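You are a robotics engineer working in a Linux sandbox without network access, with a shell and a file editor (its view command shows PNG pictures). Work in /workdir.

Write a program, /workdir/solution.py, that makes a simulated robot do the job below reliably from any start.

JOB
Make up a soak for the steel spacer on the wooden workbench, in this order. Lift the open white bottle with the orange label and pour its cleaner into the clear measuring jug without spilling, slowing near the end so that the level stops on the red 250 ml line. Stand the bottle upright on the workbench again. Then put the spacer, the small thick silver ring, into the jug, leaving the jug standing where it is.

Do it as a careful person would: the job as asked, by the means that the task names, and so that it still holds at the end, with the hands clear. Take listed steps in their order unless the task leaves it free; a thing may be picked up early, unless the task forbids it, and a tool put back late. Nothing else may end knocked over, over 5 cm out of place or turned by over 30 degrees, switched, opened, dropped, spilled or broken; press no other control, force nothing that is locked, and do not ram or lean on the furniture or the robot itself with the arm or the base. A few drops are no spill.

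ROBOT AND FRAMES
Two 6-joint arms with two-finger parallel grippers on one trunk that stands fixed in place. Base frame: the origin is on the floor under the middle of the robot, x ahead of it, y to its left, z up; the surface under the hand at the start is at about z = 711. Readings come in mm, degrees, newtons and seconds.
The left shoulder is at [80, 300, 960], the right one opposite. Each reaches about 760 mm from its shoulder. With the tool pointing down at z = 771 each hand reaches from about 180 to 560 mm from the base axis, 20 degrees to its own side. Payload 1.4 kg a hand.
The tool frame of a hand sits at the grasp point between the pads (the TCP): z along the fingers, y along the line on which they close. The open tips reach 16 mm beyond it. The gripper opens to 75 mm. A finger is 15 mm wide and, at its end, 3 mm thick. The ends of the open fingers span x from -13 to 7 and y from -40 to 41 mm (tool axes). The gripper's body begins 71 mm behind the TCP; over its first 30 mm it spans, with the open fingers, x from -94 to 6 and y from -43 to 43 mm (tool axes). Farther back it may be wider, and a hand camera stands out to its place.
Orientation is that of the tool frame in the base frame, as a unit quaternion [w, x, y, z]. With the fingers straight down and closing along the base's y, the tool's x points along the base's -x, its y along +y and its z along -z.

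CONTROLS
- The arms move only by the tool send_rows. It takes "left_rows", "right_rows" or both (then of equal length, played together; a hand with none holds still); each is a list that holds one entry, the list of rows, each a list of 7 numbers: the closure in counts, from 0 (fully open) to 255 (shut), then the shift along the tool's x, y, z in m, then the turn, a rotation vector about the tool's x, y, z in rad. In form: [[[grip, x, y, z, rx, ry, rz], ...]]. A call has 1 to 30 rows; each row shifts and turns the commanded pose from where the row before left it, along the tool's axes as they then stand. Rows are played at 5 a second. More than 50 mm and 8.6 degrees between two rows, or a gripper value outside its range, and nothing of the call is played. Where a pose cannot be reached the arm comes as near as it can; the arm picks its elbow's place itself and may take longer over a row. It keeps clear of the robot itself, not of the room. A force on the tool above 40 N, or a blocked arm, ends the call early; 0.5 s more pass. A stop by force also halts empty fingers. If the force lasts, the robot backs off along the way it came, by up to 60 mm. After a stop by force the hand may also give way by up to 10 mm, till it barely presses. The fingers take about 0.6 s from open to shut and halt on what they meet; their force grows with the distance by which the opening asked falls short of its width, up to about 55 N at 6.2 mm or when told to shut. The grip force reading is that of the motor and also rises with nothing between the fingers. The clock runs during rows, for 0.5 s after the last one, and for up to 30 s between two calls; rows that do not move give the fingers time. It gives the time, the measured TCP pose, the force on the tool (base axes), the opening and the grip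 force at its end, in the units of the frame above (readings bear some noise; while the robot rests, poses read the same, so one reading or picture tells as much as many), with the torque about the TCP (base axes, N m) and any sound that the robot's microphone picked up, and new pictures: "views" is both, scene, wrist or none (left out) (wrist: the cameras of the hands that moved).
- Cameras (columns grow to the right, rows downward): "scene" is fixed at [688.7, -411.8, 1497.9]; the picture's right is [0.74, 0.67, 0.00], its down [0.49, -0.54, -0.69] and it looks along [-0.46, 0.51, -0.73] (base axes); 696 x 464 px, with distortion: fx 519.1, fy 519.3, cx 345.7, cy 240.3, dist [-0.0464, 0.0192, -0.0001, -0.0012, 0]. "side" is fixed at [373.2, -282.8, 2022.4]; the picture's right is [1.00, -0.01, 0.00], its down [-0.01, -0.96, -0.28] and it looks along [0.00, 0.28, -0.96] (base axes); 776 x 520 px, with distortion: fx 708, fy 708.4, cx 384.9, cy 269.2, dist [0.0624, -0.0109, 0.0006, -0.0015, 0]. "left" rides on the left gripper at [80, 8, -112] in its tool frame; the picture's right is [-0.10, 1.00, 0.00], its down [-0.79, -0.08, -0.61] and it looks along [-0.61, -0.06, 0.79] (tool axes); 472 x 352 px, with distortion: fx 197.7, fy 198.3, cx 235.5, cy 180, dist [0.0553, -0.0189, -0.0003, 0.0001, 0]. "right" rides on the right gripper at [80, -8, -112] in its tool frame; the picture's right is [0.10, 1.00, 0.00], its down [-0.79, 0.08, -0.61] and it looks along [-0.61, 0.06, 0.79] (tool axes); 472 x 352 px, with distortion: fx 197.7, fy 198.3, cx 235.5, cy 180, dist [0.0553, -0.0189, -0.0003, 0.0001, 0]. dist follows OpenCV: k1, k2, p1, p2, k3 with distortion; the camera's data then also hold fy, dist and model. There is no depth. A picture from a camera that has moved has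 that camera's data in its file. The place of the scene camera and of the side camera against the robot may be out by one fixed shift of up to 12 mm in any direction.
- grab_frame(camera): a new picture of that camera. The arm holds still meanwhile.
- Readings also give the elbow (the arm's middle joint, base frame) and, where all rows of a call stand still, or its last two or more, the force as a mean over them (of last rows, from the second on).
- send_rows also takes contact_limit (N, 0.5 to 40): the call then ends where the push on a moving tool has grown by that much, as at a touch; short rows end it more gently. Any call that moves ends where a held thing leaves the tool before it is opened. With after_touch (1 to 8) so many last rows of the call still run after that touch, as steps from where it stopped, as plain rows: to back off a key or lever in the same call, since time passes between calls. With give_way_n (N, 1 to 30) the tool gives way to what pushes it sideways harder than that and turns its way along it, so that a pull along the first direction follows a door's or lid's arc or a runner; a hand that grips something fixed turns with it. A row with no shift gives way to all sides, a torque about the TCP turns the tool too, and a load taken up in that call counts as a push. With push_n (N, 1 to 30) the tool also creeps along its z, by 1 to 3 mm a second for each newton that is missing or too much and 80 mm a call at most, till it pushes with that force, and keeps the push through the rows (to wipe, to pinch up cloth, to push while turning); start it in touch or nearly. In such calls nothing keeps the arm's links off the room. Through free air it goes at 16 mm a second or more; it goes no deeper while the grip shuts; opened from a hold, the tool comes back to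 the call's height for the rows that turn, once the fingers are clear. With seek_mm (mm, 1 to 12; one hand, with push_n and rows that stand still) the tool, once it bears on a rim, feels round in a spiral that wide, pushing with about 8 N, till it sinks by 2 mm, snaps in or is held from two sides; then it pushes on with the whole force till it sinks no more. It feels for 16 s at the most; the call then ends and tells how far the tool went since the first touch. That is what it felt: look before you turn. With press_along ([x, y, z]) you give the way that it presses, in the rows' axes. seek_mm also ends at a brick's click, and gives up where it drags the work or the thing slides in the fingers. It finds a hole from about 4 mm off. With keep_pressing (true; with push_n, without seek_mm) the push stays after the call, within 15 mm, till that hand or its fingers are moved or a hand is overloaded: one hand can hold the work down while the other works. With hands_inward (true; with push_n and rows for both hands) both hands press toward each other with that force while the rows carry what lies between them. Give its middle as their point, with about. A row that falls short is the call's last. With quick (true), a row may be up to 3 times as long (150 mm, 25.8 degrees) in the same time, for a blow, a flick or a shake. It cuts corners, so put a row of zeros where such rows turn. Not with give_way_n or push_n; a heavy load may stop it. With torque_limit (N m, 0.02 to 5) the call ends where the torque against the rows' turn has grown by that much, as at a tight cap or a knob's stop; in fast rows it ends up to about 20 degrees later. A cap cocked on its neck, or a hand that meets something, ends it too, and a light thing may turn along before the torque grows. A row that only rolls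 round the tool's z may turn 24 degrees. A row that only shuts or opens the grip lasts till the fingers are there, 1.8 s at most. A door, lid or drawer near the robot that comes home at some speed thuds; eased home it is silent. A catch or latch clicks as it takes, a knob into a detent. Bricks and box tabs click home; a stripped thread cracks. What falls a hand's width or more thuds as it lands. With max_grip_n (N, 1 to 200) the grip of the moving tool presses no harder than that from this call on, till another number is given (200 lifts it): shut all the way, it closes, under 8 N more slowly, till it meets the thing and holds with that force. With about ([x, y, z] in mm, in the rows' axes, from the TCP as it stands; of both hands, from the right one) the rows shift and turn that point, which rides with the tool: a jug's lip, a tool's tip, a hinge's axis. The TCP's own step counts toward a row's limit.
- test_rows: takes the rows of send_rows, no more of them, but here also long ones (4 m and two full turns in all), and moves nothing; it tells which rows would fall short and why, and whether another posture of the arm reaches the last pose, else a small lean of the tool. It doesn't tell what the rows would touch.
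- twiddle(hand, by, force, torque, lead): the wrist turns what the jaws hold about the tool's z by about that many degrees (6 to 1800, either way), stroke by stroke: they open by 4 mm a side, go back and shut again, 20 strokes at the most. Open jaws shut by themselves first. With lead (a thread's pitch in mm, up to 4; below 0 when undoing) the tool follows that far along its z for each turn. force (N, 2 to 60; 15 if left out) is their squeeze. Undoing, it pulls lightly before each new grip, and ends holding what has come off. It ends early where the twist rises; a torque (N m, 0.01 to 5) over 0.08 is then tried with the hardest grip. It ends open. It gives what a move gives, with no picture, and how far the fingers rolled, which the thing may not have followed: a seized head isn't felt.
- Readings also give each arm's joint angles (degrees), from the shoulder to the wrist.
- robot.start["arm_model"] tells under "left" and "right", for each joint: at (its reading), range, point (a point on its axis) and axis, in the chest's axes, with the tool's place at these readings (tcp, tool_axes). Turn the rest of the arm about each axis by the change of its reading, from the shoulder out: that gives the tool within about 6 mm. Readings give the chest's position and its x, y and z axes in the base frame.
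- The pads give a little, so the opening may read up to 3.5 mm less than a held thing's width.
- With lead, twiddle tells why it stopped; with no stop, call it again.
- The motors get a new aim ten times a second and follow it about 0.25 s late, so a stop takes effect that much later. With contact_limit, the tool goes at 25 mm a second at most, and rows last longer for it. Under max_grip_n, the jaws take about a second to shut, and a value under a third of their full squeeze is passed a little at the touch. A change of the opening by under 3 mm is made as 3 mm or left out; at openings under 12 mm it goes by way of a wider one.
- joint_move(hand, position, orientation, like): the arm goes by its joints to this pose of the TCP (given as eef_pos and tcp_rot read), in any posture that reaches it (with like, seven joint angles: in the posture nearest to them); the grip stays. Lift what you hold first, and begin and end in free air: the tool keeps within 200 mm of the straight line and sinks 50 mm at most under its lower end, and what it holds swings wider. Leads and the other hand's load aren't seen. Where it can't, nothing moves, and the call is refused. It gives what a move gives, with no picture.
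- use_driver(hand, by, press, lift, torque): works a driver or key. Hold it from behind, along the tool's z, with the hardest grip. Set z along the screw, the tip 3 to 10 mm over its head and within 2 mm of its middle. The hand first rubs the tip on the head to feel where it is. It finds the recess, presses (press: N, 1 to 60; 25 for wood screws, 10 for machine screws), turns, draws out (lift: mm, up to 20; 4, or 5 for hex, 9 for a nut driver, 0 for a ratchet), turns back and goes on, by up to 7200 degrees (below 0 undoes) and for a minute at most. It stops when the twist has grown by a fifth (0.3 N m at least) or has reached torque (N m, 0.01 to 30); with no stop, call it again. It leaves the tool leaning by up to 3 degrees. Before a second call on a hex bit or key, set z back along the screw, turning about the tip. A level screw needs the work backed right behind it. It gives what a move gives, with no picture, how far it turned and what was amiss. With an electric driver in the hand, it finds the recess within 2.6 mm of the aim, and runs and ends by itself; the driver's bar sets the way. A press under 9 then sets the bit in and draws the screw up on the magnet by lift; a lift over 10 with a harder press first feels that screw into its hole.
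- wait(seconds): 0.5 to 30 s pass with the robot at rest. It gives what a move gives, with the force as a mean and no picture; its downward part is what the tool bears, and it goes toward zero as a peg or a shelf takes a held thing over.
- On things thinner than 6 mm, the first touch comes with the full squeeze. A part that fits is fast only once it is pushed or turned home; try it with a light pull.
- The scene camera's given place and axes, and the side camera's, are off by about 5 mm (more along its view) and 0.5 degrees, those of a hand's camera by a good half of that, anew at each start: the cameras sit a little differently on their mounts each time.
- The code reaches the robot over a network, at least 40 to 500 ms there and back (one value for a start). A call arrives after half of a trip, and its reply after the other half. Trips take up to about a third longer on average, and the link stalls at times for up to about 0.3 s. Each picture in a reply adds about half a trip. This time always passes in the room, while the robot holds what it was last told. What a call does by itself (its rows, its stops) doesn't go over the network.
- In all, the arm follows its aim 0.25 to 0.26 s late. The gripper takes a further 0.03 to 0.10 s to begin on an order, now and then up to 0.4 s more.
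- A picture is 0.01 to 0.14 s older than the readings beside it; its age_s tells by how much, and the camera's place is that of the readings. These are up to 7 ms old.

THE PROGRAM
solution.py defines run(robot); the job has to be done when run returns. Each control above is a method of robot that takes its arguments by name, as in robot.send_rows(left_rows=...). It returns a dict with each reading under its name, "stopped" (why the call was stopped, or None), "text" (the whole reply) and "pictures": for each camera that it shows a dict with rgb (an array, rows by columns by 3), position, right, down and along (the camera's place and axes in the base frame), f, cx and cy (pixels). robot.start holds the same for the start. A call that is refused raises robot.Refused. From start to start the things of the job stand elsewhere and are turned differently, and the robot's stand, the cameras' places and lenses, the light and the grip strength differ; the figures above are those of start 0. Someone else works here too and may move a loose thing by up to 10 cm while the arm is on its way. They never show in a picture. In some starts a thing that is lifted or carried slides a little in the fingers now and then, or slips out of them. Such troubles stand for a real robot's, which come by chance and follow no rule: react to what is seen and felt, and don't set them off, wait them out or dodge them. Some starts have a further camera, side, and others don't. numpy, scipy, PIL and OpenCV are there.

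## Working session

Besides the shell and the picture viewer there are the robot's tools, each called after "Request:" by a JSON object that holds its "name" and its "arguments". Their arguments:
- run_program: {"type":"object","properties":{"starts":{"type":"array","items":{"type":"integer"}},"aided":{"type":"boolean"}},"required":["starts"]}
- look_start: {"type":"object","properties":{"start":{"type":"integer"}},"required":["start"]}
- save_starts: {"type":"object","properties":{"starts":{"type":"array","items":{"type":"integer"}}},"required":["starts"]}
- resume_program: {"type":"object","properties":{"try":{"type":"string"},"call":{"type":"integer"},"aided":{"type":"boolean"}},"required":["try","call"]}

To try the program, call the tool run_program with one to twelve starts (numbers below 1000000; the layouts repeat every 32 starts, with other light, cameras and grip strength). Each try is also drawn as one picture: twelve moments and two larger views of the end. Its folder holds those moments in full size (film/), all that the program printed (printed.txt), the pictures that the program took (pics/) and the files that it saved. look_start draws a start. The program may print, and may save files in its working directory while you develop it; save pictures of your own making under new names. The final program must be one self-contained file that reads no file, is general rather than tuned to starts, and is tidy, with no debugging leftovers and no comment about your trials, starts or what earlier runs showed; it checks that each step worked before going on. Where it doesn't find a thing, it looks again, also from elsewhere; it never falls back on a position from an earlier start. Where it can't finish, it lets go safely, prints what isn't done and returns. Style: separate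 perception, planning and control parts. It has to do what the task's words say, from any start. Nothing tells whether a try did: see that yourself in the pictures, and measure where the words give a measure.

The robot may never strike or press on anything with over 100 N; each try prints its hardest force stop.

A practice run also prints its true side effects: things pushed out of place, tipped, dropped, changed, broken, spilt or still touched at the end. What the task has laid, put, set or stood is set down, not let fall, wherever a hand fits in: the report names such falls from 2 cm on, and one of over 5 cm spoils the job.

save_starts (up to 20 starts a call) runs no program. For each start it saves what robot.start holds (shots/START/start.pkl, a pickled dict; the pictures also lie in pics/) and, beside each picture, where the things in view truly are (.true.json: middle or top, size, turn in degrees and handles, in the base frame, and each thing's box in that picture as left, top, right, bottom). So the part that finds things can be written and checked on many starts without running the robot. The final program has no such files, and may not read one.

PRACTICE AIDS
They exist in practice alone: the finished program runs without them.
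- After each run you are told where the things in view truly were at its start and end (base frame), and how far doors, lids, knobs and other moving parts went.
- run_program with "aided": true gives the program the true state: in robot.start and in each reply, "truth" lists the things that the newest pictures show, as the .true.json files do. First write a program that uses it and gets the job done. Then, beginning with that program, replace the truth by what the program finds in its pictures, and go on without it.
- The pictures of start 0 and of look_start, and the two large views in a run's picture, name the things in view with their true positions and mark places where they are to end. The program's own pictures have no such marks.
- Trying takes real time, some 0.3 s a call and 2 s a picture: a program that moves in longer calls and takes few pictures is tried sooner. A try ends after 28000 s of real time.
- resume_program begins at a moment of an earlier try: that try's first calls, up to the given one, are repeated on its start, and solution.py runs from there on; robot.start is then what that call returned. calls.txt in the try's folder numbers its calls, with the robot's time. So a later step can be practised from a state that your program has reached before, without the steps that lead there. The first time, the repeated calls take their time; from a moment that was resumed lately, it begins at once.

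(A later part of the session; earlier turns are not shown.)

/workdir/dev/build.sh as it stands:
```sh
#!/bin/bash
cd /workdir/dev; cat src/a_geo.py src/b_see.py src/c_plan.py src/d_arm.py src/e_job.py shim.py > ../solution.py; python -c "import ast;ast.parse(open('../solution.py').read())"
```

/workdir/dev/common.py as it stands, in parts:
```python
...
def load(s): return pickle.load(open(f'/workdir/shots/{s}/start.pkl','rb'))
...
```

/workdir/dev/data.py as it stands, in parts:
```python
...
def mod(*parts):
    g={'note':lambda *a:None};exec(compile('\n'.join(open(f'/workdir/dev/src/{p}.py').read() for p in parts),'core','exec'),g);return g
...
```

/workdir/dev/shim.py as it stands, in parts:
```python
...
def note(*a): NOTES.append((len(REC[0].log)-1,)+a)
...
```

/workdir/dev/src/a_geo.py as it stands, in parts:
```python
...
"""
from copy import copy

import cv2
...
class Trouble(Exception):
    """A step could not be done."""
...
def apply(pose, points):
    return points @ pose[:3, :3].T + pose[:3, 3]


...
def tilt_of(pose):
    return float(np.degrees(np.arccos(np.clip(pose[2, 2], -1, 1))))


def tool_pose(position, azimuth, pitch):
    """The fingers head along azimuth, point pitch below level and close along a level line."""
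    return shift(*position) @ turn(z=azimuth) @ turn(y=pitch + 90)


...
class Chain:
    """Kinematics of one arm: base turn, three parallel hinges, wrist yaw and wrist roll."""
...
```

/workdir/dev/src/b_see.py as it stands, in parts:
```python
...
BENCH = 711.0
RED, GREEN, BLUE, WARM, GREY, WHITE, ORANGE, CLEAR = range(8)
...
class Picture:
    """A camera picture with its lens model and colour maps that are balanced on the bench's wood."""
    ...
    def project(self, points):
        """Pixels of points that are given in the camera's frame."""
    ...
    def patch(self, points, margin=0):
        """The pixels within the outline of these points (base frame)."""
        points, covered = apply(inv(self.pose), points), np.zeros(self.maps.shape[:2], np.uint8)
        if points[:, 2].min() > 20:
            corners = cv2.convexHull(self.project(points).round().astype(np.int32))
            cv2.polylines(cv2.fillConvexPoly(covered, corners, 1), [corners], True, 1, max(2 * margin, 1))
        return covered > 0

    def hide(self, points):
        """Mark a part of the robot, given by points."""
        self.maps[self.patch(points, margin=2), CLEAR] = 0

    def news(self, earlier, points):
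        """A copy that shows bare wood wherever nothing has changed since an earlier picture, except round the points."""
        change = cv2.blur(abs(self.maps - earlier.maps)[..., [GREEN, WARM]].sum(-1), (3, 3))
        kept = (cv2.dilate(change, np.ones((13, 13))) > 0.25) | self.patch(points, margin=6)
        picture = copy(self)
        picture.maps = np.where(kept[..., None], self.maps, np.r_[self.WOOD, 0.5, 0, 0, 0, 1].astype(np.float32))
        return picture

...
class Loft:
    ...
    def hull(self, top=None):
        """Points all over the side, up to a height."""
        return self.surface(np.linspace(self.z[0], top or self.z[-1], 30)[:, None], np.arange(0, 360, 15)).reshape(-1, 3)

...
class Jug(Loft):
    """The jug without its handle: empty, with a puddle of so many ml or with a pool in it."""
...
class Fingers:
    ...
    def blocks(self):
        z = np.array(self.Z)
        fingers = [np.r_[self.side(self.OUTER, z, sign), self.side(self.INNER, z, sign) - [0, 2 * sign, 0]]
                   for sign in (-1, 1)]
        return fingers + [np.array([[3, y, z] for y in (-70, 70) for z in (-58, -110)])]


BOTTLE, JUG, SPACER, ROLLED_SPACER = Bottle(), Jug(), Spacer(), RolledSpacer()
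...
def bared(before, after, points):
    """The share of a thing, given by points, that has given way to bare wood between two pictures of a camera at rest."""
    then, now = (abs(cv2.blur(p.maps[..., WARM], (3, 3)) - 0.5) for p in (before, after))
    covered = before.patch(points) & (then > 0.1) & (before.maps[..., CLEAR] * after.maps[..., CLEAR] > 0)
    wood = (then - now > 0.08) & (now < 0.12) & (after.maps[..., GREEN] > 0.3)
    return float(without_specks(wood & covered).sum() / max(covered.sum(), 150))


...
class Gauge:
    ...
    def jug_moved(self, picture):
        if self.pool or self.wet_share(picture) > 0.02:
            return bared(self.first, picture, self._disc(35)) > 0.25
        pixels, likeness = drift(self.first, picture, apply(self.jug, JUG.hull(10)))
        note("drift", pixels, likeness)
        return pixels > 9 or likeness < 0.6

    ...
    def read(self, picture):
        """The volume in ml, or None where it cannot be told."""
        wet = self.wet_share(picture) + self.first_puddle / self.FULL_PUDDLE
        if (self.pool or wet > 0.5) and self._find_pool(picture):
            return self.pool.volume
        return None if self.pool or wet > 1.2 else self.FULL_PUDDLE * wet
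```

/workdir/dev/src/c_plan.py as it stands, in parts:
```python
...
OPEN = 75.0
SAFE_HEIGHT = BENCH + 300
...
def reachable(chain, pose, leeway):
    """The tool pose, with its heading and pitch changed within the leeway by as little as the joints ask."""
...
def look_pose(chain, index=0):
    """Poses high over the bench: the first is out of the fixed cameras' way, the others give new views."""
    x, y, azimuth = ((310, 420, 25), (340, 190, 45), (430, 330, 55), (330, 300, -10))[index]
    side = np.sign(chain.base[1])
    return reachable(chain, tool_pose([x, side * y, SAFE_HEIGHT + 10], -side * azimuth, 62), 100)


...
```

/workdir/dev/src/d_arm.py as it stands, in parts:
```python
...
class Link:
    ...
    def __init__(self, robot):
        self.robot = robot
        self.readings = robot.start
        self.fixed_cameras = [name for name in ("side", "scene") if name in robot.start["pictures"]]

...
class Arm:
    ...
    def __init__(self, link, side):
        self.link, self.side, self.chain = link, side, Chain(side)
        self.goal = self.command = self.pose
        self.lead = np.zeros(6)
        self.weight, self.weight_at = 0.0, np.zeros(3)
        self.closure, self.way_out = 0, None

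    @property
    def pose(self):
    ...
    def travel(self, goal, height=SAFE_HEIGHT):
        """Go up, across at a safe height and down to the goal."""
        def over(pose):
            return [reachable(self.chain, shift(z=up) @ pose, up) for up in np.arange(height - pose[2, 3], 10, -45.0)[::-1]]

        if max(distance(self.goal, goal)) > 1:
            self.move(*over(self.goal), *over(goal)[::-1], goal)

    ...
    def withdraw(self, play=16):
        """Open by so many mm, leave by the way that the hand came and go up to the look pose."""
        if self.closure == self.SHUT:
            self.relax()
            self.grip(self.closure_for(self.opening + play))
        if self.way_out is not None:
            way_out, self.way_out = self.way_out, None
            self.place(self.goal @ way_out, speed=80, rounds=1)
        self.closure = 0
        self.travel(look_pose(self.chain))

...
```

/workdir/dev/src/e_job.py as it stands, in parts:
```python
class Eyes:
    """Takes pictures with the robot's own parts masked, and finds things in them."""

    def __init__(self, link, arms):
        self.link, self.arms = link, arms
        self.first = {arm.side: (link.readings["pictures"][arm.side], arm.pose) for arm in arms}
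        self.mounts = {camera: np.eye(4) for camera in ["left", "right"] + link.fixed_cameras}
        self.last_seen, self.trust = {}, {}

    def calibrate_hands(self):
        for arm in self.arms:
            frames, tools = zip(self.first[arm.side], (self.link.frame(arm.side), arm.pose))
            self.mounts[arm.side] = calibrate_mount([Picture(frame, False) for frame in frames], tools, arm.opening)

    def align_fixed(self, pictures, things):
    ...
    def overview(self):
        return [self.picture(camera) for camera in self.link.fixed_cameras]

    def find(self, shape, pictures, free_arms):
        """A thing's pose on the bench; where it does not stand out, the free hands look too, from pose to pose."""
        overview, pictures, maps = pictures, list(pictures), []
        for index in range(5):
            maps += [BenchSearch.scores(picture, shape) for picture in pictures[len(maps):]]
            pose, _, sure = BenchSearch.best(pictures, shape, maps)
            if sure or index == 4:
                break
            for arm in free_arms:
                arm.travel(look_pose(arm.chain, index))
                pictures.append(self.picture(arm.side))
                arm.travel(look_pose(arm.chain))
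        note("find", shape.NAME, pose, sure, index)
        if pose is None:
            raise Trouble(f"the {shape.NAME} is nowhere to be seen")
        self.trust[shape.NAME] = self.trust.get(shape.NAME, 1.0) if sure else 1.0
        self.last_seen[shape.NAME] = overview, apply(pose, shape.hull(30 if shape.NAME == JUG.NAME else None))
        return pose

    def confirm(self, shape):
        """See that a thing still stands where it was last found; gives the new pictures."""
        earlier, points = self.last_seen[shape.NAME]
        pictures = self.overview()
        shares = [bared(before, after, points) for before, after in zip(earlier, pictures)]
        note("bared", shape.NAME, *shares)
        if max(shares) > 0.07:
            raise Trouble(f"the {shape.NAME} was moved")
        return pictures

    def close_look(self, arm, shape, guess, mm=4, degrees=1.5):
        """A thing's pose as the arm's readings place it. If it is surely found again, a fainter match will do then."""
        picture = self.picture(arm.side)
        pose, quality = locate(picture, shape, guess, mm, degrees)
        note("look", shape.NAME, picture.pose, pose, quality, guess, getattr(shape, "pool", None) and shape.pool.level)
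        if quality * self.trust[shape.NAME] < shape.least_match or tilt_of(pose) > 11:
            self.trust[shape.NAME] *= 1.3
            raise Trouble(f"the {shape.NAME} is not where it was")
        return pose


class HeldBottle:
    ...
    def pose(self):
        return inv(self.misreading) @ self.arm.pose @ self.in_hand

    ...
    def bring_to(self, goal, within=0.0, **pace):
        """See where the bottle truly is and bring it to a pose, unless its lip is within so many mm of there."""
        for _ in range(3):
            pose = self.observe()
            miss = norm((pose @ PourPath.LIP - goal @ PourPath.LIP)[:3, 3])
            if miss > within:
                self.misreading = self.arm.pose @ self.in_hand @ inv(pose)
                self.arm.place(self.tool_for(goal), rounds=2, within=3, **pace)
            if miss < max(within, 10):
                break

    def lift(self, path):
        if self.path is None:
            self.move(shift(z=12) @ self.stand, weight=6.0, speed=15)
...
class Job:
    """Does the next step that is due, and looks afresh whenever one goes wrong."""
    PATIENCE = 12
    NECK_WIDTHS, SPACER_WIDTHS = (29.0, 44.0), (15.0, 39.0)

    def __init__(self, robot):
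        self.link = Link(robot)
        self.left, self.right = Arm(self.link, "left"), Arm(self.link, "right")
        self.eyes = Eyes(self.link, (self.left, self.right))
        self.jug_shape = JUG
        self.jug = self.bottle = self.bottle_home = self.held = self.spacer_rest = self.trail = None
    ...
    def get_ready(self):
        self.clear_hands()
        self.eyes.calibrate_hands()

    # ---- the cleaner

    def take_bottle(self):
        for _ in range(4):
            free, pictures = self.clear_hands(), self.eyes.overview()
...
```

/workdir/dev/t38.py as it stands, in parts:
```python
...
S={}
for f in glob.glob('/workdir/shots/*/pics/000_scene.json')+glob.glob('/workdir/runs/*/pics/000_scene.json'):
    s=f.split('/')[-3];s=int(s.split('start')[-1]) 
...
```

View /workdir/v/a.png

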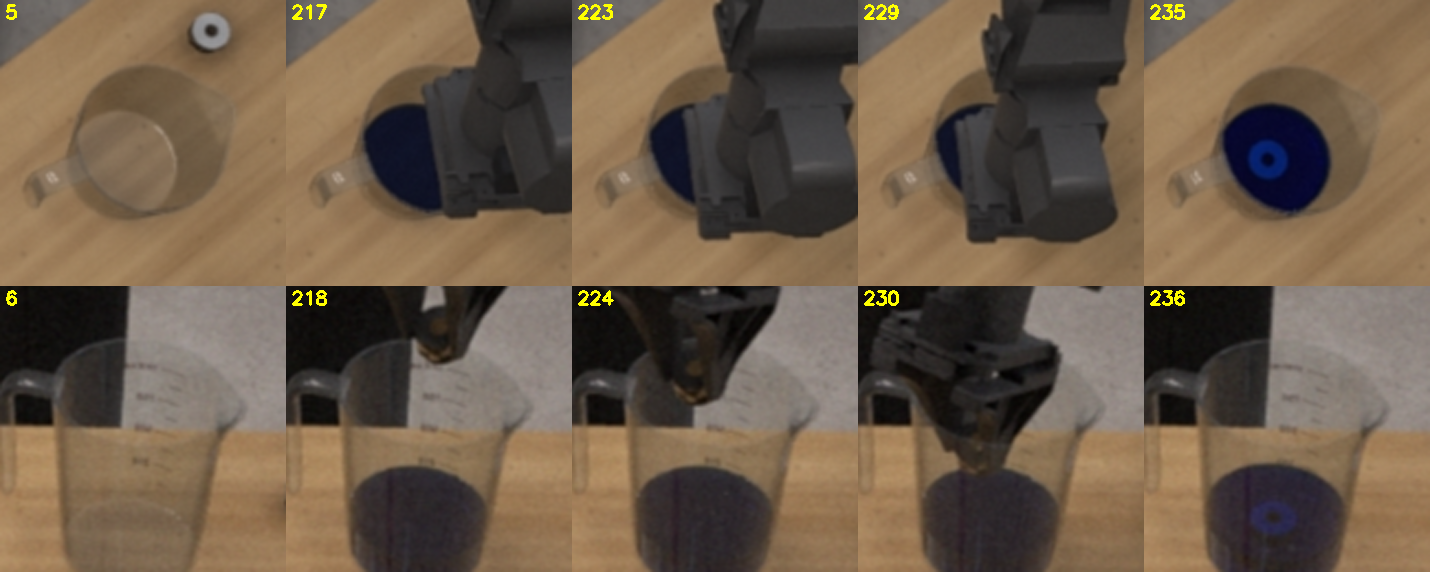

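```bash
cd /workdir/dev; export OMP_NUM_THREADS=1; python - <<'E'
import re
def sub(f,a,b):
    s=open('src/'+f).read(); assert s.count(a)==1,(f,a,s.count(a)); open('src/'+f,'w').write(s.replace(a,b))
sub('a_geo.py','from copy import copy\n','from collections import Counter, defaultdict\nfrom copy import copy\n')
sub('b_see.py','''    covered = before.patch(points) & (then > 0.1) & (before.maps[..., CLEAR] * after.maps[..., CLEAR] > 0)
''','''    patch, clear = before.patch(points), cv2.erode(before.maps[..., CLEAR] * after.maps[..., CLEAR], np.ones((7, 7))) > 0
    covered = patch & clear & (then > 0.1)
''')
sub('b_see.py','max(covered.sum(), 150))','max(covered.sum(), 0.4 * patch.sum(), 150))')
sub('b_see.py','''    def news(self, earlier, points):''','''    def hidden_share(self, points, blocks):
        """The share of these points that blocks in front of them would hide."""
        covered = np.any([self.patch(block) for block in blocks], 0)
        column, row = np.clip(self.project(apply(inv(self.pose), points)), 0, self.size - 1).astype(int).T
        return float(covered[row, column].mean())

    def news(self, earlier, points):''')
sub('c_plan.py','''    """Poses high over the bench: the first is out of the fixed cameras' way, the others give new views."""
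    x, y, azimuth = ((310, 420, 25), (340, 190, 45), (430, 330, 55), (330, 300, -10))[index]
    side = np.sign(chain.base[1])
    return reachable(chain, tool_pose([x, side * y, SAFE_HEIGHT + 10], -side * azimuth, 62), 100)
''','''    """Poses high over the bench that each give another view of it; the last is beside it."""
    x, y, azimuth = ((310, 420, 25), (340, 190, 45), (430, 330, 55), (330, 300, -10), (200, 440, -10))[index]
    side = np.sign(chain.base[1])
    return reachable(chain, tool_pose([x, side * y, SAFE_HEIGHT + 10], -side * azimuth, 62), 100)


def plan_rest(chain, pictures):
    """Where a free hand waits: over the bench, unless the arm would hide it from a fixed camera there."""
    bench = np.mgrid[350:560:30, -300:360:30, BENCH:BENCH + 150:70].reshape(3, -1).T
    over, beside = look_pose(chain), look_pose(chain, -1)
    hidden = [sum(picture.hidden_share(bench, chain.blocks(pose, OPEN)) for picture in pictures) for pose in (over, beside)]
    return beside if hidden[1] < hidden[0] - 0.1 else over
''')
sub('d_arm.py','''        self.closure, self.way_out = 0, None

''','''        self.closure, self.way_out, self.rest = 0, None, look_pose(self.chain)

''')
sub('d_arm.py','go up to the look pose','go up to rest')
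sub('d_arm.py','self.travel(look_pose(self.chain))','self.travel(self.rest)')
sub('e_job.py','''        self.last_seen, self.trust = {}, {}
''','''        self.last_seen, self.alarms = {}, defaultdict(Counter)
''')
sub('e_job.py','arm.travel(look_pose(arm.chain))\n        note(','arm.travel(arm.rest)\n        note(')
sub('e_job.py','''        self.trust[shape.NAME] = self.trust.get(shape.NAME, 1.0) if sure else 1.0
        self.last_seen[shape.NAME] = overview, apply(pose, shape.hull(30 if shape.NAME == JUG.NAME else None))
        return pose
''','''        if not (sure and shape.NAME in self.last_seen and norm((pose - self.last_seen[shape.NAME][1])[:3, 3]) < 20):
            self.alarms[shape.NAME].clear()
        self.last_seen[shape.NAME] = overview, pose
        return pose

    def alarm(self, shape, what):
        """A trouble with a thing. It is counted as a false alarm if the thing is then found where it was."""
        self.alarms[shape.NAME][what] += 1
        return Trouble(f"the {shape.NAME} {what}")
''')
sub('e_job.py','''        earlier, points = self.last_seen[shape.NAME]
        pictures = self.overview()
''','''        earlier, pose = self.last_seen[shape.NAME]
        pictures, points = self.overview(), apply(pose, shape.hull(30 if shape.NAME == JUG.NAME else None))
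''')
sub('e_job.py','''        if max(shares) > 0.07:
            raise Trouble(f"the {shape.NAME} was moved")
''','''        if max(shares) > 0.07 * 4 ** self.alarms[shape.NAME][self.MOVED]:
            raise self.alarm(shape, self.MOVED)
''')
sub('e_job.py','''A thing's pose as the arm's readings place it. If it is surely found again, a fainter match will do then."""''','''A thing's pose as the arm's readings place it."""''')
sub('e_job.py','''        if quality * self.trust[shape.NAME] < shape.least_match or tilt_of(pose) > 11:
            self.trust[shape.NAME] *= 1.3
            raise Trouble(f"the {shape.NAME} is not where it was")
        return pose
''','''        if quality * 1.3 ** self.alarms[shape.NAME][self.LOST] < shape.least_match or tilt_of(pose) > 11:
            raise self.alarm(shape, self.LOST)
        return pose

    def read_level(self, arm, gauge):
        for _ in range(3):
            picture = self.picture(arm.side)
            if self.alarms[JUG.NAME][self.SHIFTED] < 2 and gauge.jug_moved(picture):
                raise self.alarm(JUG, self.SHIFTED)
            volume = gauge.read(picture)
            if volume is not None:
                return volume
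        raise Trouble("the level cannot be read")
''')
sub('e_job.py','''    """Takes pictures with the robot's own parts masked, and finds things in them."""
''','''    """Takes pictures with the robot's own parts masked, and finds things in them.

    Shadows and glare can raise false alarms; each one makes that check more lenient till the thing truly moves.
    """
    MOVED, LOST, SHIFTED = "seems to have been moved", "is not seen where it was", "seems to have shifted"
''')
sub('e_job.py','''        for _ in range(3):
            picture = self.eyes.picture(self.left.side)
            if gauge.jug_moved(picture):
                raise Trouble("the jug was moved")
            volume = gauge.read(picture)
            if volume is not None:
                self.jug_shape = Jug(gauge.pool, volume)
                return volume
        raise Trouble("the level cannot be read")

    def dose''','''        volume = self.eyes.read_level(self.left, gauge)
        self.jug_shape = Jug(gauge.pool, volume)
        return volume

    def dose''')
sub('e_job.py','''        self.eyes.calibrate_hands()

''','''        self.eyes.calibrate_hands()
        pictures = [Picture(self.link.start_frames[camera], True) for camera in self.link.fixed_cameras]
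        for arm in (self.left, self.right):
            arm.rest = plan_rest(arm.chain, pictures)

''')
sub('e_job.py','arm.travel(look_pose(arm.chain))\n        pictures','arm.travel(arm.rest)\n        pictures')
sub('e_job.py','link.readings["pictures"][arm.side]','link.start_frames[arm.side]')
sub('d_arm.py','''        self.readings = robot.start
        self.fixed_cameras = [name for name in ("side", "scene") if name in robot.start["pictures"]]''','''        self.readings, self.start_frames = robot.start, robot.start["pictures"]
        self.fixed_cameras = [name for name in ("side", "scene") if name in self.start_frames]''')
sub('e_job.py','PATIENCE = 12','PATIENCE = 15')
E
grep -n "look_pose\|trust" src/*.py; bash build.sh
cat > t40.py <<'E'
from data import *;G=mod('a_geo','b_see','c_plan');globals().update(G)
import os
S={}
for f in glob.glob('/workdir/shots/*/pics/000_scene.json')+glob.glob('/workdir/runs/*/pics/000_scene.json'):
    s=f.split('/')[-3];s=int(s.split('start')[-1]) 
    S[s]=f
def cam(f):
    p=json.load(open(f));p={k:(np.array(v) if isinstance(v,list) else v) for k,v in p.items()};p['rgb']=cv2.imread(f[:-4]+'png')[:,:,::-1];return Picture(p,True)
for s in sorted(S):
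    ps=[cam(S[s]),cam(S[s].replace('scene','side'))]
    r=[plan_rest(Chain(a),ps)[0,3] for a in('left','right')]
    if min(r)<300: print(s,r,ps[0].pose[:3,3],ps[1].pose[:3,3])
E
python t40.py; cat dry.py | head -40
```

```text
src/c_plan.py:47:def look_pose(chain, index=0):
src/c_plan.py:57:    over, beside = look_pose(chain), look_pose(chain, -1)
src/d_arm.py:41:        self.closure, self.way_out, self.rest = 0, None, look_pose(self.chain)
src/e_job.py:50:                arm.travel(look_pose(arm.chain, index))
5 [np.float64(310.0), np.float64(200.0)] [ 138.7 -489.1 1522. ] [ 569.3 -370.1 2054.9]
18 [np.float64(310.0), np.float64(200.0)] [ 234.8 -549.8 1534.1] [ 583.4 -269.3 2111.4]
23 [np.float64(310.0), np.float64(200.0)] [-111.4 -507.3 1890.8] [ 349.4 -143.7 2122.8]
101 [np.float64(310.0), np.float64(200.0)] [ 188.9 -551.7 1490.7] [ 464.4 -134.1 2110.7]
"""kinematic dry run of the job with perfect perception"""
from data import *
import random
G=mod('a_geo','b_see','c_plan','d_arm','e_job');globals().update(G)
def quat(T):
    x,y,z,w=Rotation.from_matrix(T[:3,:3]).as_quat();return [w,x,y,z]
class World: pass
class FakeLink:
    def __init__(s,robot):
        s.W=robot;s.fixed_cameras=['side','scene'];s.T={'left':tool_pose([398,300,884],0,90),'right':tool_pose([398,-300,884],0,90)};s.o={'left':75.,'right':75.};s.t=0;s.upd()
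    def upd(s):
        s.readings={'clock':s.t,'pictures':{'left':0,'right':0}}
        for k in s.T: s.readings.update({k+'_eef_pos':s.T[k][:3,3],k+'_tcp_rot':quat(s.T[k]),k+'_grip_width':s.o[k]})
    def play(s,side,rows,**kw):
        W=s.W
        for r in rows:
            assert norm(r[1:4])<0.05 and np.degrees(norm(r[4:]))<8.6,r
            s.T[side]=T=s.T[side]@twist(np.r_[np.array(r[1:4])*1000,np.degrees(r[4:])]);s.t+=.2
            if r[0]==255 and side not in W.held:
                name='spacer' if side=='left' else 'bottle';W.held[side]=(name,inv(T)@W.P[name]);s.o[side]=33. if side=='left' else (59. if T[2,3]<BENCH+180 else 35.)
            elif r[0]<255:
                s.o[side]=75*(1-r[0]/255)
                if side in W.held:
                    name,_=W.held.pop(side);W.P[name]=shift(*W.P[name][:2,3],BENCH)@turn(z=heading(W.P[name][:,0]))
            if side in W.held: W.P[W.held[side][0]]=T@W.held[side][1]
            ch=Chain(side);m=ch.margin(T);key=W.phase
            W.rec('m',key,m)
            if m>-90:
                B=ch.blocks(T,s.o[side]);hp=apply(T,hand_points(s.o[side]));lp=np.concatenate([np.linspace(b[:,None],b[None],4).reshape(-1,3) for b in B[:4]])
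                if not(side=='left' and key=='add_spacer' and norm(T[:2,3]-W.P['jug'][:2,3])<12): W.rec('jug',key,min(clearance(p,W.P['jug'],62,145) for p in(hp,lp)))
                if side=='left': W.rec('bot',key,min(clearance(p,W.P['bottle'],45,250) for p in(hp,lp)) if 'right' not in W.held or tilt_of(W.P['bottle'])<3 else 99)
                W.rec('bench',key,lp[:,2].min()-BENCH)
                o='left' if side=='right' else 'right';op=np.r_[apply(s.T[o],hand_points(75))[::7],np.concatenate(Chain(o).blocks(s.T[o],75)[:4])]
                me=np.r_[hp[::7],lp[::5]]
                if side in W.held and side=='right': me=np.r_[me,apply(W.P['bottle'],BOTTLE.hull()[::11])]
                W.rec('arms',key,norm(op[:,None]-me[None],axis=-1).min())
        s.upd()
    def wait(s,t): pass
class FakeEyes:
    def __init__(s,link,arms): s.W=link.W
```

Request:
{"name": "run_program", "arguments": {"starts": [101,104,106,107,108,109,110,111,112,113]}}

```text
start 101: the program ran to its end; ended at 292 s after 237 calls; force stops 0; side effects: none; picture: runs/022_start101/film.png
truly, at the start (base frame, mm): bath cleaner bottle middle [471.0, -285.0, 835.0], turned 173.0 degrees; measuring jug middle [505.0, 28.0, 783.0], turned 148.0 degrees; wooden workbench top [710.0, -87.0, 711.0], turned -90.0 degrees; thick steel spacer middle [466.0, 252.0, 720.0], turned -171.0 degrees; lid middle [550.0, -380.0, 723.0], turned -90.0 degrees; red test probe middle [650.0, 503.0, 722.0], turned 90.0 degrees; two-core probe lead middle [718.0, 343.0, 714.0]; long end link nut middle [650.0, 45.0, 759.0], turned -90.0 degrees; red bar bush middle [660.0, -260.0, 733.0], turned -90.0 degrees; red bar bush middle [670.0, -350.0, 733.0], turned -90.0 degrees;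 test supply power key middle [805.0, 424.0, 738.0], slid to -0.0 (shut 0.0, open 2.0)
truly, at the end (base frame, mm): bath cleaner bottle middle [484.0, -283.0, 835.0], turned -148.0 degrees; measuring jug middle [505.0, 28.0, 783.0], turned 148.0 degrees; wooden workbench top [710.0, -87.0, 711.0], turned -90.0 degrees; thick steel spacer middle [521.0, 21.0, 724.0], turned 162.0 degrees; vice screw bar middle [285.0, -670.0, 757.0], turned to 0.0 degrees (shut 0.0, open 200.0); vice jaw middle [360.0, -670.0, 781.0], slid to 0.0 (shut 0.0, open 80.0)
truly, parts that move: test supply power key slides from 0 (shut) to 2 (open) mm: -0 at the start, -0 to -0 on the way, -0 at the end; vice jaw slides from 0 (shut) to 80 (open) mm: 0 at the start, 0 to 0 on the way, 0 at the end; parts bath run key slides from 0 (shut) to 2 (open) mm: -0 at the start, -0 to -0 on the way, -0 at the end; parts scale tare button slides from 0 (shut) to 2 (open) mm: -0 at the start, -0 to -0 on the way, -0 at the end; vice screw bar turns from 0 (shut) to 200 (open) degrees: 0 at the start, 0 to 0 on the way, 0 at the end
The jug holds 252 ml.

start 104: the program ran to its end; ended at 236 s after 249 calls; force stops 0; side effects: none; picture: runs/022_start104/film.png
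truly, at the start (base frame, mm): bath cleaner bottle middle [461.0, -157.0, 835.0], turned 138.0 degrees; measuring jug middle [526.0, 91.0, 783.0], turned 70.0 degrees; wooden workbench top [710.0, -87.0, 711.0], turned -90.0 degrees; thick steel spacer middle [426.0, 237.0, 720.0], turned 23.0 degrees; lid middle [550.0, -380.0, 723.0], turned -90.0 degrees; red bar bush middle [660.0, -260.0, 733.0], turned -90.0 degrees; red bar bush middle [670.0, -350.0, 733.0], turned -90.0 degrees; red test probe middle [650.0, 503.0, 722.0], turned 90.0 degrees; two-core probe lead middle [718.0, 343.0, 714.0]; long end link nut middle [650.0, 45.0, 759.0], turned -90.0 degrees; vice jaw middle [360.0, -670.0, 781.0], slid to 0.0 (shut 0.0, open 80.0); short end link nut middle [715.0, -110.0, 759.0], turned 90.0 degrees; long end link middle [650.0, -56.0, 742.0], turned -90.0 degrees; vice screw bar middle [285.0, -670.0, 757.0], turned to 0.0 degrees (shut 0.0, open 200.0); grease tub lid middle [780.0, -430.0, 760.0], turned -90.0 degrees; steel parts dish middle [640.0, -620.0, 732.0], turned -90.0 degrees
truly, at the end (base frame, mm): bath cleaner bottle middle [475.0, -159.0, 835.0], turned 71.0 degrees; measuring jug middle [526.0, 91.0, 783.0], turned 70.0 degrees; wooden workbench top [710.0, -87.0, 711.0], turned -90.0 degrees; thick steel spacer middle [513.0, 79.0, 724.0], turned 47.0 degrees; vice jaw middle [360.0, -670.0, 781.0], slid to 0.0 (shut 0.0, open 80.0); vice screw bar middle [285.0, -670.0, 757.0], turned to 0.0 degrees (shut 0.0, open 200.0); lid middle [550.0, -380.0, 723.0], turned -90.0 degrees
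truly, parts that move: vice jaw slides from 0 (shut) to 80 (open) mm: 0 at the start, 0 to 0 on the way, 0 at the end; vice screw bar turns from 0 (shut) to 200 (open) degrees: 0 at the start, 0 to 0 on the way, 0 at the end; parts bath run key slides from 0 (shut) to 2 (open) mm: -0 at the start, -0 to -0 on the way, -0 at the end; parts scale tare button slides from 0 (shut) to 2 (open) mm: -0 at the start, -0 to -0 on the way, -0 at the end; test supply power key slides from 0 (shut) to 2 (open) mm: -0 at the start, -0 to -0 on the way, -0 at the end
Starting the step again: the jug seems to have been moved.
Starting the step again: the jug seems to have been moved.
The jug holds 247 ml.

start 106: the program ran to its end; ended at 238 s after 232 calls; force stops 0; side effects: none; picture: runs/022_start106/film.png
truly, at the start (base frame, mm): bath cleaner bottle middle [493.0, -81.0, 835.0], turned -21.0 degrees; measuring jug middle [518.0, 79.0, 783.0], turned 18.0 degrees; wooden workbench top [710.0, -37.0, 711.0], turned -90.0 degrees; thick steel spacer middle [451.0, 305.0, 720.0], turned -4.0 degrees; lid middle [550.0, -330.0, 723.0], turned -90.0 degrees; red bar bush middle [670.0, -300.0, 733.0], turned -90.0 degrees; red bar bush middle [660.0, -210.0, 733.0], turned -90.0 degrees; vice jaw middle [360.0, -620.0, 781.0], slid to 0.0 (shut 0.0, open 80.0); long end link nut middle [650.0, 95.0, 759.0], turned -90.0 degrees; vice screw bar middle [285.0, -620.0, 757.0], turned to 0.0 degrees (shut 0.0, open 200.0); two-core probe lead middle [718.0, 393.0, 714.0]; red test probe middle [650.0, 553.0, 722.0], turned 90.0 degrees; steel parts dish middle [640.0, -570.0, 732.0], turned -90.0 degrees; grease tub lid middle [780.0, -380.0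, 760.0], turned -90.0 degrees; long end link middle [650.0, -6.0, 742.0], turned -90.0 degrees; short end link nut middle [715.0, -60.0, 759.0], turned 90.0 degrees
truly, at the end (base frame, mm): bath cleaner bottle middle [503.0, -81.0, 835.0], turned 69.0 degrees; measuring jug middle [518.0, 79.0, 783.0], turned 18.0 degrees; wooden workbench top [710.0, -37.0, 711.0], turned -90.0 degrees; thick steel spacer middle [504.0, 74.0, 724.0], turned -41.0 degrees; vice jaw middle [360.0, -620.0, 781.0], slid to 0.0 (shut 0.0, open 80.0); vice screw bar middle [285.0, -620.0, 757.0], turned to 0.0 degrees (shut 0.0, open 200.0); lid middle [550.0, -330.0, 723.0], turned -90.0 degrees
truly, parts that move: vice jaw slides from 0 (shut) to 80 (open) mm: 0 at the start, 0 to 0 on the way, 0 at the end; vice screw bar turns from 0 (shut) to 200 (open) degrees: 0 at the start, 0 to 0 on the way, 0 at the end; parts bath run key slides from 0 (shut) to 2 (open) mm: -0 at the start, -0 to -0 on the way, -0 at the end; parts scale tare button slides from 0 (shut) to 2 (open) mm: -0 at the start, -0 to -0 on the way, -0 at the end; test supply power key slides from 0 (shut) to 2 (open) mm: -0 at the start, -0 to -0 on the way, -0 at the end
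The jug holds 247 ml.

start 107: the program ran to its end; ended at 342 s after 274 calls; force stops 0; side effects: none; picture: runs/022_start107/film.png
truly, at the start (base frame, mm): bath cleaner bottle middle [380.0, -233.0, 835.0], turned 38.0 degrees; measuring jug middle [411.0, -41.0, 783.0], turned 106.0 degrees; wooden workbench top [660.0, -87.0, 711.0], turned -90.0 degrees; thick steel spacer middle [390.0, 139.0, 720.0], turned -16.0 degrees; lid middle [500.0, -380.0, 723.0], turned -90.0 degrees; red bar bush middle [610.0, -260.0, 733.0], turned -90.0 degrees; red bar bush middle [620.0, -350.0, 733.0], turned -90.0 degrees; short end link nut middle [665.0, -110.0, 759.0], turned 90.0 degrees; grease tub lid middle [730.0, -430.0, 760.0], turned -90.0 degrees; grease tub middle [730.0, -430.0, 736.0], turned -90.0 degrees; long end link middle [600.0, -56.0, 742.0], turned -90.0 degrees; two-core probe lead middle [668.0, 343.0, 714.0]; red test probe middle [600.0, 503.0, 722.0], turned 90.0 degrees; short end link middle [665.0, -34.0, 742.0], turned 90.0 degrees; parts bath run key middle [789.0, -178.0, 741.0], slid to -0.0 (shut 0.0, open 2.0); long end link nut middle [600.0, 45.0, 759.0], turned -90.0 degrees
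truly, at the end (base frame, mm): bath cleaner bottle middle [391.0, -233.0, 835.0], turned 50.0 degrees; measuring jug middle [411.0, -41.0, 783.0], turned 106.0 degrees; wooden workbench top [660.0, -87.0, 711.0], turned -90.0 degrees; thick steel spacer middle [409.0, -49.0, 724.0], turned -70.0 degrees; vice jaw middle [310.0, -670.0, 781.0], slid to 0.0 (shut 0.0, open 80.0); lid middle [500.0, -380.0, 723.0], turned -90.0 degrees; vice screw bar middle [235.0, -670.0, 757.0], turned to 0.0 degrees (shut 0.0, open 200.0); red test probe middle [600.0, 503.0, 722.0], turned 90.0 degrees; red bar bush middle [620.0, -350.0, 733.0], turned -90.0 degrees; red bar bush middle [610.0, -260.0, 733.0], turned -90.0 degrees
truly, parts that move: parts bath run key slides from 0 (shut) to 2 (open) mm: -0 at the start, -0 to -0 on the way, -0 at the end; vice jaw slides from 0 (shut) to 80 (open) mm: 0 at the start, 0 to 0 on the way, 0 at the end; test supply power key slides from 0 (shut) to 2 (open) mm: -0 at the start, -0 to -0 on the way, -0 at the end; parts scale tare button slides from 0 (shut) to 2 (open) mm: -0 at the start, -0 to -0 on the way, -0 at the end; vice screw bar turns from 0 (shut) to 200 (open) degrees: 0 at the start, 0 to 0 on the way, 0 at the end
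The jug holds 253 ml.
Starting the step again: a move ended early (stopped in row 5 (left hand): the held thing left the tool; the commanded pose is now the measured one).

start 108: the program ran to its end; ended at 315 s after 220 calls; force stops 0; side effects: none; picture: runs/022_start108/film.png
truly, at the start (base frame, mm): bath cleaner bottle middle [379.0, -146.0, 835.0], turned -81.0 degrees; measuring jug middle [449.0, 21.0, 783.0], turned 13.0 degrees; wooden workbench top [710.0, -87.0, 711.0], turned -90.0 degrees; thick steel spacer middle [403.0, 176.0, 720.0], turned 96.0 degrees; lid middle [550.0, -380.0, 723.0], turned -90.0 degrees; red bar bush middle [660.0, -260.0, 733.0], turned -90.0 degrees; red bar bush middle [670.0, -350.0, 733.0], turned -90.0 degrees; red test probe middle [650.0, 503.0, 722.0], turned 90.0 degrees; two-core probe lead middle [718.0, 343.0, 714.0]; long end link nut middle [650.0, 45.0, 759.0], turned -90.0 degrees; vice jaw middle [360.0, -670.0, 781.0], slid to 0.0 (shut 0.0, open 80.0); short end link nut middle [715.0, -110.0, 759.0], turned 90.0 degrees; long end link middle [650.0, -56.0, 742.0], turned -90.0 degrees; grease tub lid middle [780.0, -430.0, 760.0], turned -90.0 degrees; grease tub middle [780.0, -430.0, 736.0], turned -90.0 degrees; steel parts dish middle [640.0, -620.0, 732.0], turned -90.0 degrees
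truly, at the end (base frame, mm): bath cleaner bottle middle [388.0, -141.0, 835.0], turned -111.0 degrees; measuring jug middle [449.0, 21.0, 783.0], turned 13.0 degrees; wooden workbench top [710.0, -87.0, 711.0], turned -90.0 degrees; thick steel spacer middle [422.0, 27.0, 724.0], turned 138.0 degrees; vice jaw middle [360.0, -670.0, 781.0], slid to 0.0 (shut 0.0, open 80.0); vice screw bar middle [285.0, -670.0, 757.0], turned to 0.0 degrees (shut 0.0, open 200.0); lid middle [550.0, -380.0, 723.0], turned -90.0 degrees
truly, parts that move: vice jaw slides from 0 (shut) to 80 (open) mm: 0 at the start, 0 to 0 on the way, 0 at the end; vice screw bar turns from 0 (shut) to 200 (open) degrees: 0 at the start, 0 to 0 on the way, 0 at the end; parts scale tare button slides from 0 (shut) to 2 (open) mm: -0 at the start, -0 to -0 on the way, -0 at the end; parts bath run key slides from 0 (shut) to 2 (open) mm: -0 at the start, -0 to -0 on the way, -0 at the end
The jug holds 248 ml.

start 109: the program ran to its end; ended at 264 s after 228 calls; force stops 0; side effects: none; picture: runs/022_start109/film.png
truly, at the start (base frame, mm): bath cleaner bottle middle [372.0, -192.0, 835.0], turned 102.0 degrees; measuring jug middle [380.0, 57.0, 783.0], turned 163.0 degrees; wooden workbench top [660.0, -37.0, 711.0], turned -90.0 degrees; thick steel spacer middle [337.0, 187.0, 720.0], turned -179.0 degrees; lid middle [500.0, -330.0, 723.0], turned -90.0 degrees; red bar bush middle [620.0, -300.0, 733.0], turned -90.0 degrees; red bar bush middle [610.0, -210.0, 733.0], turned -90.0 degrees; long end link nut middle [600.0, 95.0, 759.0], turned -90.0 degrees; two-core probe lead middle [668.0, 393.0, 714.0]; vice jaw middle [310.0, -620.0,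 781.0], slid to 0.0 (shut 0.0, open 80.0); red test probe middle [600.0, 553.0, 722.0], turned 90.0 degrees; grease tub lid middle [730.0, -380.0, 760.0], turned -90.0 degrees; steel parts dish middle [590.0, -570.0, 732.0], turned -90.0 degrees; grease tub middle [730.0, -380.0, 736.0], turned -90.0 degrees; short end link nut middle [665.0, -60.0, 759.0], turned 90.0 degrees; long end link middle [600.0, -6.0, 742.0], turned -90.0 degrees
truly, at the end (base frame, mm): bath cleaner bottle middle [380.0, -194.0, 835.0], turned 64.0 degrees; measuring jug middle [380.0, 57.0, 783.0], turned 163.0 degrees; wooden workbench top [660.0, -37.0, 711.0], turned -90.0 degrees; thick steel spacer middle [389.0, 56.0, 724.0], turned -152.0 degrees; vice jaw middle [310.0, -620.0, 781.0], slid to 0.0 (shut 0.0, open 80.0); vice screw bar middle [235.0, -620.0, 757.0], turned to 0.0 degrees (shut 0.0, open 200.0); lid middle [500.0, -330.0, 723.0], turned -90.0 degrees; steel parts dish middle [590.0, -570.0, 732.0], turned -90.0 degrees; red bar bush middle [620.0, -300.0, 733.0], turned -90.0 degrees; red test probe middle [600.0, 553.0, 722.0], turned 90.0 degrees
truly, parts that move: vice jaw slides from 0 (shut) to 80 (open) mm: 0 at the start, 0 to 0 on the way, 0 at the end; parts scale tare button slides from 0 (shut) to 2 (open) mm: -0 at the start, -0 to -0 on the way, -0 at the end; vice screw bar turns from 0 (shut) to 200 (open) degrees: 0 at the start, 0 to 0 on the way, 0 at the end; parts bath run key slides from 0 (shut) to 2 (open) mm: -0 at the start, -0 to -0 on the way, -0 at the end
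The jug holds 248 ml.

start 110: the program ran to its end; ended at 227 s after 230 calls; force stops 0; side effects: none; picture: runs/022_start110/film.png
truly, at the start (base frame, mm): bath cleaner bottle middle [383.0, -254.0, 835.0], turned 161.0 degrees; measuring jug middle [437.0, -89.0, 783.0], turned 76.0 degrees; wooden workbench top [660.0, -137.0, 711.0], turned -90.0 degrees; thick steel spacer middle [359.0, 84.0, 720.0], turned 134.0 degrees; red bar bush middle [610.0, -310.0, 733.0], turned -90.0 degrees; lid middle [500.0, -430.0, 723.0], turned -90.0 degrees; red bar bush middle [620.0, -400.0, 733.0], turned -90.0 degrees; short end link nut middle [665.0, -160.0, 759.0], turned 90.0 degrees; long end link middle [600.0, -106.0, 742.0], turned -90.0 degrees; red test probe middle [600.0, 453.0, 722.0], turned 90.0 degrees; short end link middle [665.0, -84.0, 742.0], turned 90.0 degrees; grease tub lid middle [730.0, -480.0, 760.0], turned -90.0 degrees; two-core probe lead middle [668.0, 293.0, 714.0]; grease tub middle [730.0, -480.0, 736.0], turned -90.0 degrees; parts bath run key middle [789.0, -228.0, 741.0], slid to -0.0 (shut 0.0, open 2.0); long end link nut middle [600.0, -5.0, 759.0], turned -90.0 degrees
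truly, at the end (base frame, mm): bath cleaner bottle middle [393.0, -258.0, 835.0], turned -126.0 degrees; measuring jug middle [437.0, -89.0, 783.0], turned 76.0 degrees; wooden workbench top [660.0, -137.0, 711.0], turned -90.0 degrees; thick steel spacer middle [432.0, -103.0, 724.0], turned 145.0 degrees; lid middle [500.0, -430.0, 723.0], turned -90.0 degrees; vice jaw middle [310.0, -720.0, 781.0], slid to 0.0 (shut 0.0, open 80.0); vice screw bar middle [235.0, -720.0, 757.0], turned to 0.0 degrees (shut 0.0, open 200.0); red test probe middle [600.0, 453.0, 722.0], turned 90.0 degrees; red bar bush middle [620.0, -400.0, 733.0], turned -90.0 degrees; red bar bush middle [610.0, -310.0, 733.0], turned -90.0 degrees
truly, parts that move: parts bath run key slides from 0 (shut) to 2 (open) mm: -0 at the start, -0 to -0 on the way, -0 at the end; vice jaw slides from 0 (shut) to 80 (open) mm: 0 at the start, 0 to 0 on the way, 0 at the end; test supply power key slides from 0 (shut) to 2 (open) mm: -0 at the start, -0 to -0 on the way, -0 at the end; vice screw bar turns from 0 (shut) to 200 (open) degrees: 0 at the start, 0 to 0 on the way, 0 at the end; parts scale tare button slides from 0 (shut) to 2 (open) mm: -0 at the start, -0 to -0 on the way, -0 at the end
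The jug holds 247 ml.

start 111: the program ran to its end; ended at 248 s after 229 calls; force stops 0; side effects: none; picture: runs/022_start111/film.png
truly, at the start (base frame, mm): bath cleaner bottle middle [389.0, -263.0, 835.0], turned 115.0 degrees; measuring jug middle [456.0, -6.0, 783.0], turned 63.0 degrees; wooden workbench top [710.0, -87.0, 711.0], turned -90.0 degrees; thick steel spacer middle [482.0, 245.0, 720.0], turned -75.0 degrees; lid middle [550.0, -380.0, 723.0], turned -90.0 degrees; red bar bush middle [660.0, -260.0, 733.0], turned -90.0 degrees; red bar bush middle [670.0, -350.0, 733.0], turned -90.0 degrees; short end link nut middle [715.0, -110.0, 759.0], turned 90.0 degrees; grease tub lid middle [780.0, -430.0, 760.0], turned -90.0 degrees; long end link middle [650.0, -56.0, 742.0], turned -90.0 degrees; grease tub middle [780.0, -430.0, 736.0], turned -90.0 degrees; red test probe middle [650.0, 503.0, 722.0], turned 90.0 degrees; two-core probe lead middle [718.0, 343.0, 714.0]; short end link middle [715.0, -34.0, 742.0], turned 90.0 degrees; long end link nut middle [650.0, 45.0, 759.0], turned -90.0 degrees; steel parts dish middle [640.0, -620.0, 732.0], turned -90.0 degrees
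truly, at the end (base frame, mm): bath cleaner bottle middle [393.0, -263.0, 835.0], turned 52.0 degrees; measuring jug middle [456.0, -6.0, 783.0], turned 63.0 degrees; wooden workbench top [710.0, -87.0, 711.0], turned -90.0 degrees; thick steel spacer middle [445.0, -18.0, 724.0], turned -107.0 degrees; vice jaw middle [360.0, -670.0, 781.0], slid to 0.0 (shut 0.0, open 80.0); vice screw bar middle [285.0, -670.0, 757.0], turned to 0.0 degrees (shut 0.0, open 200.0); lid middle [550.0, -380.0, 723.0], turned -90.0 degrees
truly, parts that move: vice jaw slides from 0 (shut) to 80 (open) mm: 0 at the start, 0 to 0 on the way, 0 at the end; vice screw bar turns from 0 (shut) to 200 (open) degrees: 0 at the start, 0 to 0 on the way, 0 at the end; parts scale tare button slides from 0 (shut) to 2 (open) mm: -0 at the start, -0 to -0 on the way, -0 at the end; parts bath run key slides from 0 (shut) to 2 (open) mm: -0 at the start, -0 to -0 on the way, -0 at the end; test supply power key slides from 0 (shut) to 2 (open) mm: -0 at the start, -0 to -0 on the way, -0 at the end
The jug holds 247 ml.

start 112: the program ran to its end; ended at 330 s after 236 calls; force stops 0; side effects: none; picture: runs/022_start112/film.png
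truly, at the start (base frame, mm): bath cleaner bottle middle [371.0, -299.0, 835.0], turned 98.0 degrees; measuring jug middle [445.0, -47.0, 783.0], turned -120.0 degrees; wooden workbench top [660.0, -87.0, 711.0], turned -90.0 degrees; thick steel spacer middle [466.0, 312.0, 720.0], turned 76.0 degrees; lid middle [500.0, -380.0, 723.0], turned -90.0 degrees; red bar bush middle [610.0, -260.0, 733.0], turned -90.0 degrees; red bar bush middle [620.0, -350.0, 733.0], turned -90.0 degrees; short end link nut middle [665.0, -110.0, 759.0], turned 90.0 degrees; grease tub lid middle [730.0, -430.0, 760.0], turned -90.0 degrees; grease tub middle [730.0, -430.0, 736.0], turned -90.0 degrees; long end link middle [600.0, -56.0, 742.0], turned -90.0 degrees; two-core probe lead middle [668.0, 343.0, 714.0]; red test probe middle [600.0, 503.0, 722.0], turned 90.0 degrees; short end link middle [665.0, -34.0, 742.0], turned 90.0 degrees; parts bath run key middle [789.0, -178.0, 741.0], slid to -0.0 (shut 0.0, open 2.0); long end link nut middle [600.0, 45.0, 759.0], turned -90.0 degrees
truly, at the end (base frame, mm): bath cleaner bottle middle [374.0, -299.0, 835.0], turned 49.0 degrees; measuring jug middle [445.0, -47.0, 783.0], turned -120.0 degrees; wooden workbench top [660.0, -87.0, 711.0], turned -90.0 degrees; thick steel spacer middle [454.0, -35.0, 724.0], turned 34.0 degrees; vice jaw middle [310.0, -670.0, 781.0], slid to 0.0 (shut 0.0, open 80.0); lid middle [500.0, -380.0, 723.0], turned -90.0 degrees; vice screw bar middle [235.0, -670.0, 757.0], turned to 0.0 degrees (shut 0.0, open 200.0); red bar bush middle [620.0, -350.0, 733.0], turned -90.0 degrees; red bar bush middle [610.0, -260.0, 733.0], turned -90.0 degrees
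truly, parts that move: parts bath run key slides from 0 (shut) to 2 (open) mm: -0 at the start, -0 to -0 on the way, -0 at the end; vice jaw slides from 0 (shut) to 80 (open) mm: 0 at the start, 0 to 0 on the way, 0 at the end; vice screw bar turns from 0 (shut) to 200 (open) degrees: 0 at the start, 0 to 0 on the way, 0 at the end; test supply power key slides from 0 (shut) to 2 (open) mm: -0 at the start, -0 to -0 on the way, -0 at the end; parts scale tare button slides from 0 (shut) to 2 (open) mm: -0 at the start, -0 to -0 on the way, -0 at the end
The jug holds 261 ml.

start 113: the program ran to its end; ended at 199 s after 203 calls; force stops 0; side effects: none; picture: runs/022_start113/film.png
truly, at the start (base frame, mm): bath cleaner bottle middle [333.0, -195.0, 835.0], turned -109.0 degrees; measuring jug middle [458.0, 8.0, 783.0], turned 67.0 degrees; wooden workbench top [660.0, -87.0, 711.0], turned -90.0 degrees; thick steel spacer middle [363.0, 190.0, 720.0], turned 70.0 degrees; lid middle [500.0, -380.0, 723.0], turned -90.0 degrees; red bar bush middle [610.0, -260.0, 733.0], turned -90.0 degrees; red bar bush middle [620.0, -350.0, 733.0], turned -90.0 degrees; two-core probe lead middle [668.0, 343.0, 714.0]; red test probe middle [600.0, 503.0, 722.0], turned 90.0 degrees; long end link nut middle [600.0, 45.0, 759.0], turned -90.0 degrees; short end link nut middle [665.0, -110.0, 759.0], turned 90.0 degrees; long end link middle [600.0, -56.0, 742.0], turned -90.0 degrees; grease tub lid middle [730.0, -430.0, 760.0], turned -90.0 degrees; grease tub middle [730.0, -430.0, 736.0], turned -90.0 degrees; vice jaw middle [310.0, -670.0, 781.0], slid to 0.0 (shut 0.0, open 80.0); short end link middle [665.0, -34.0, 742.0], turned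 90.0 degrees
truly, at the end (base frame, mm): bath cleaner bottle middle [344.0, -192.0, 835.0], turned -109.0 degrees; measuring jug middle [458.0, 8.0, 783.0], turned 67.0 degrees; wooden workbench top [660.0, -87.0, 711.0], turned -90.0 degrees; thick steel spacer middle [449.0, -8.0, 724.0], turned 42.0 degrees; lid middle [500.0, -380.0, 723.0], turned -90.0 degrees; vice jaw middle [310.0, -670.0, 781.0], slid to 0.0 (shut 0.0, open 80.0); vice screw bar middle [235.0, -670.0, 757.0], turned to 0.0 degrees (shut 0.0, open 200.0); red bar bush middle [620.0, -350.0, 733.0], turned -90.0 degrees; red test probe middle [600.0, 503.0, 722.0], turned 90.0 degrees; red bar bush middle [610.0, -260.0, 733.0], turned -90.0 degrees
truly, parts that move: vice jaw slides from 0 (shut) to 80 (open) mm: 0 at the start, 0 to 0 on the way, 0 at the end; vice screw bar turns from 0 (shut) to 200 (open) degrees: 0 at the start, 0 to 0 on the way, 0 at the end; test supply power key slides from 0 (shut) to 2 (open) mm: -0 at the start, -0 to -0 on the way, -0 at the end; parts scale tare button slides from 0 (shut) to 2 (open) mm: -0 at the start, -0 to -0 on the way, -0 at the end; parts bath run key slides from 0 (shut) to 2 (open) mm: -0 at the start, -0 to -0 on the way, -0 at the end
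The jug holds 249 ml.
```

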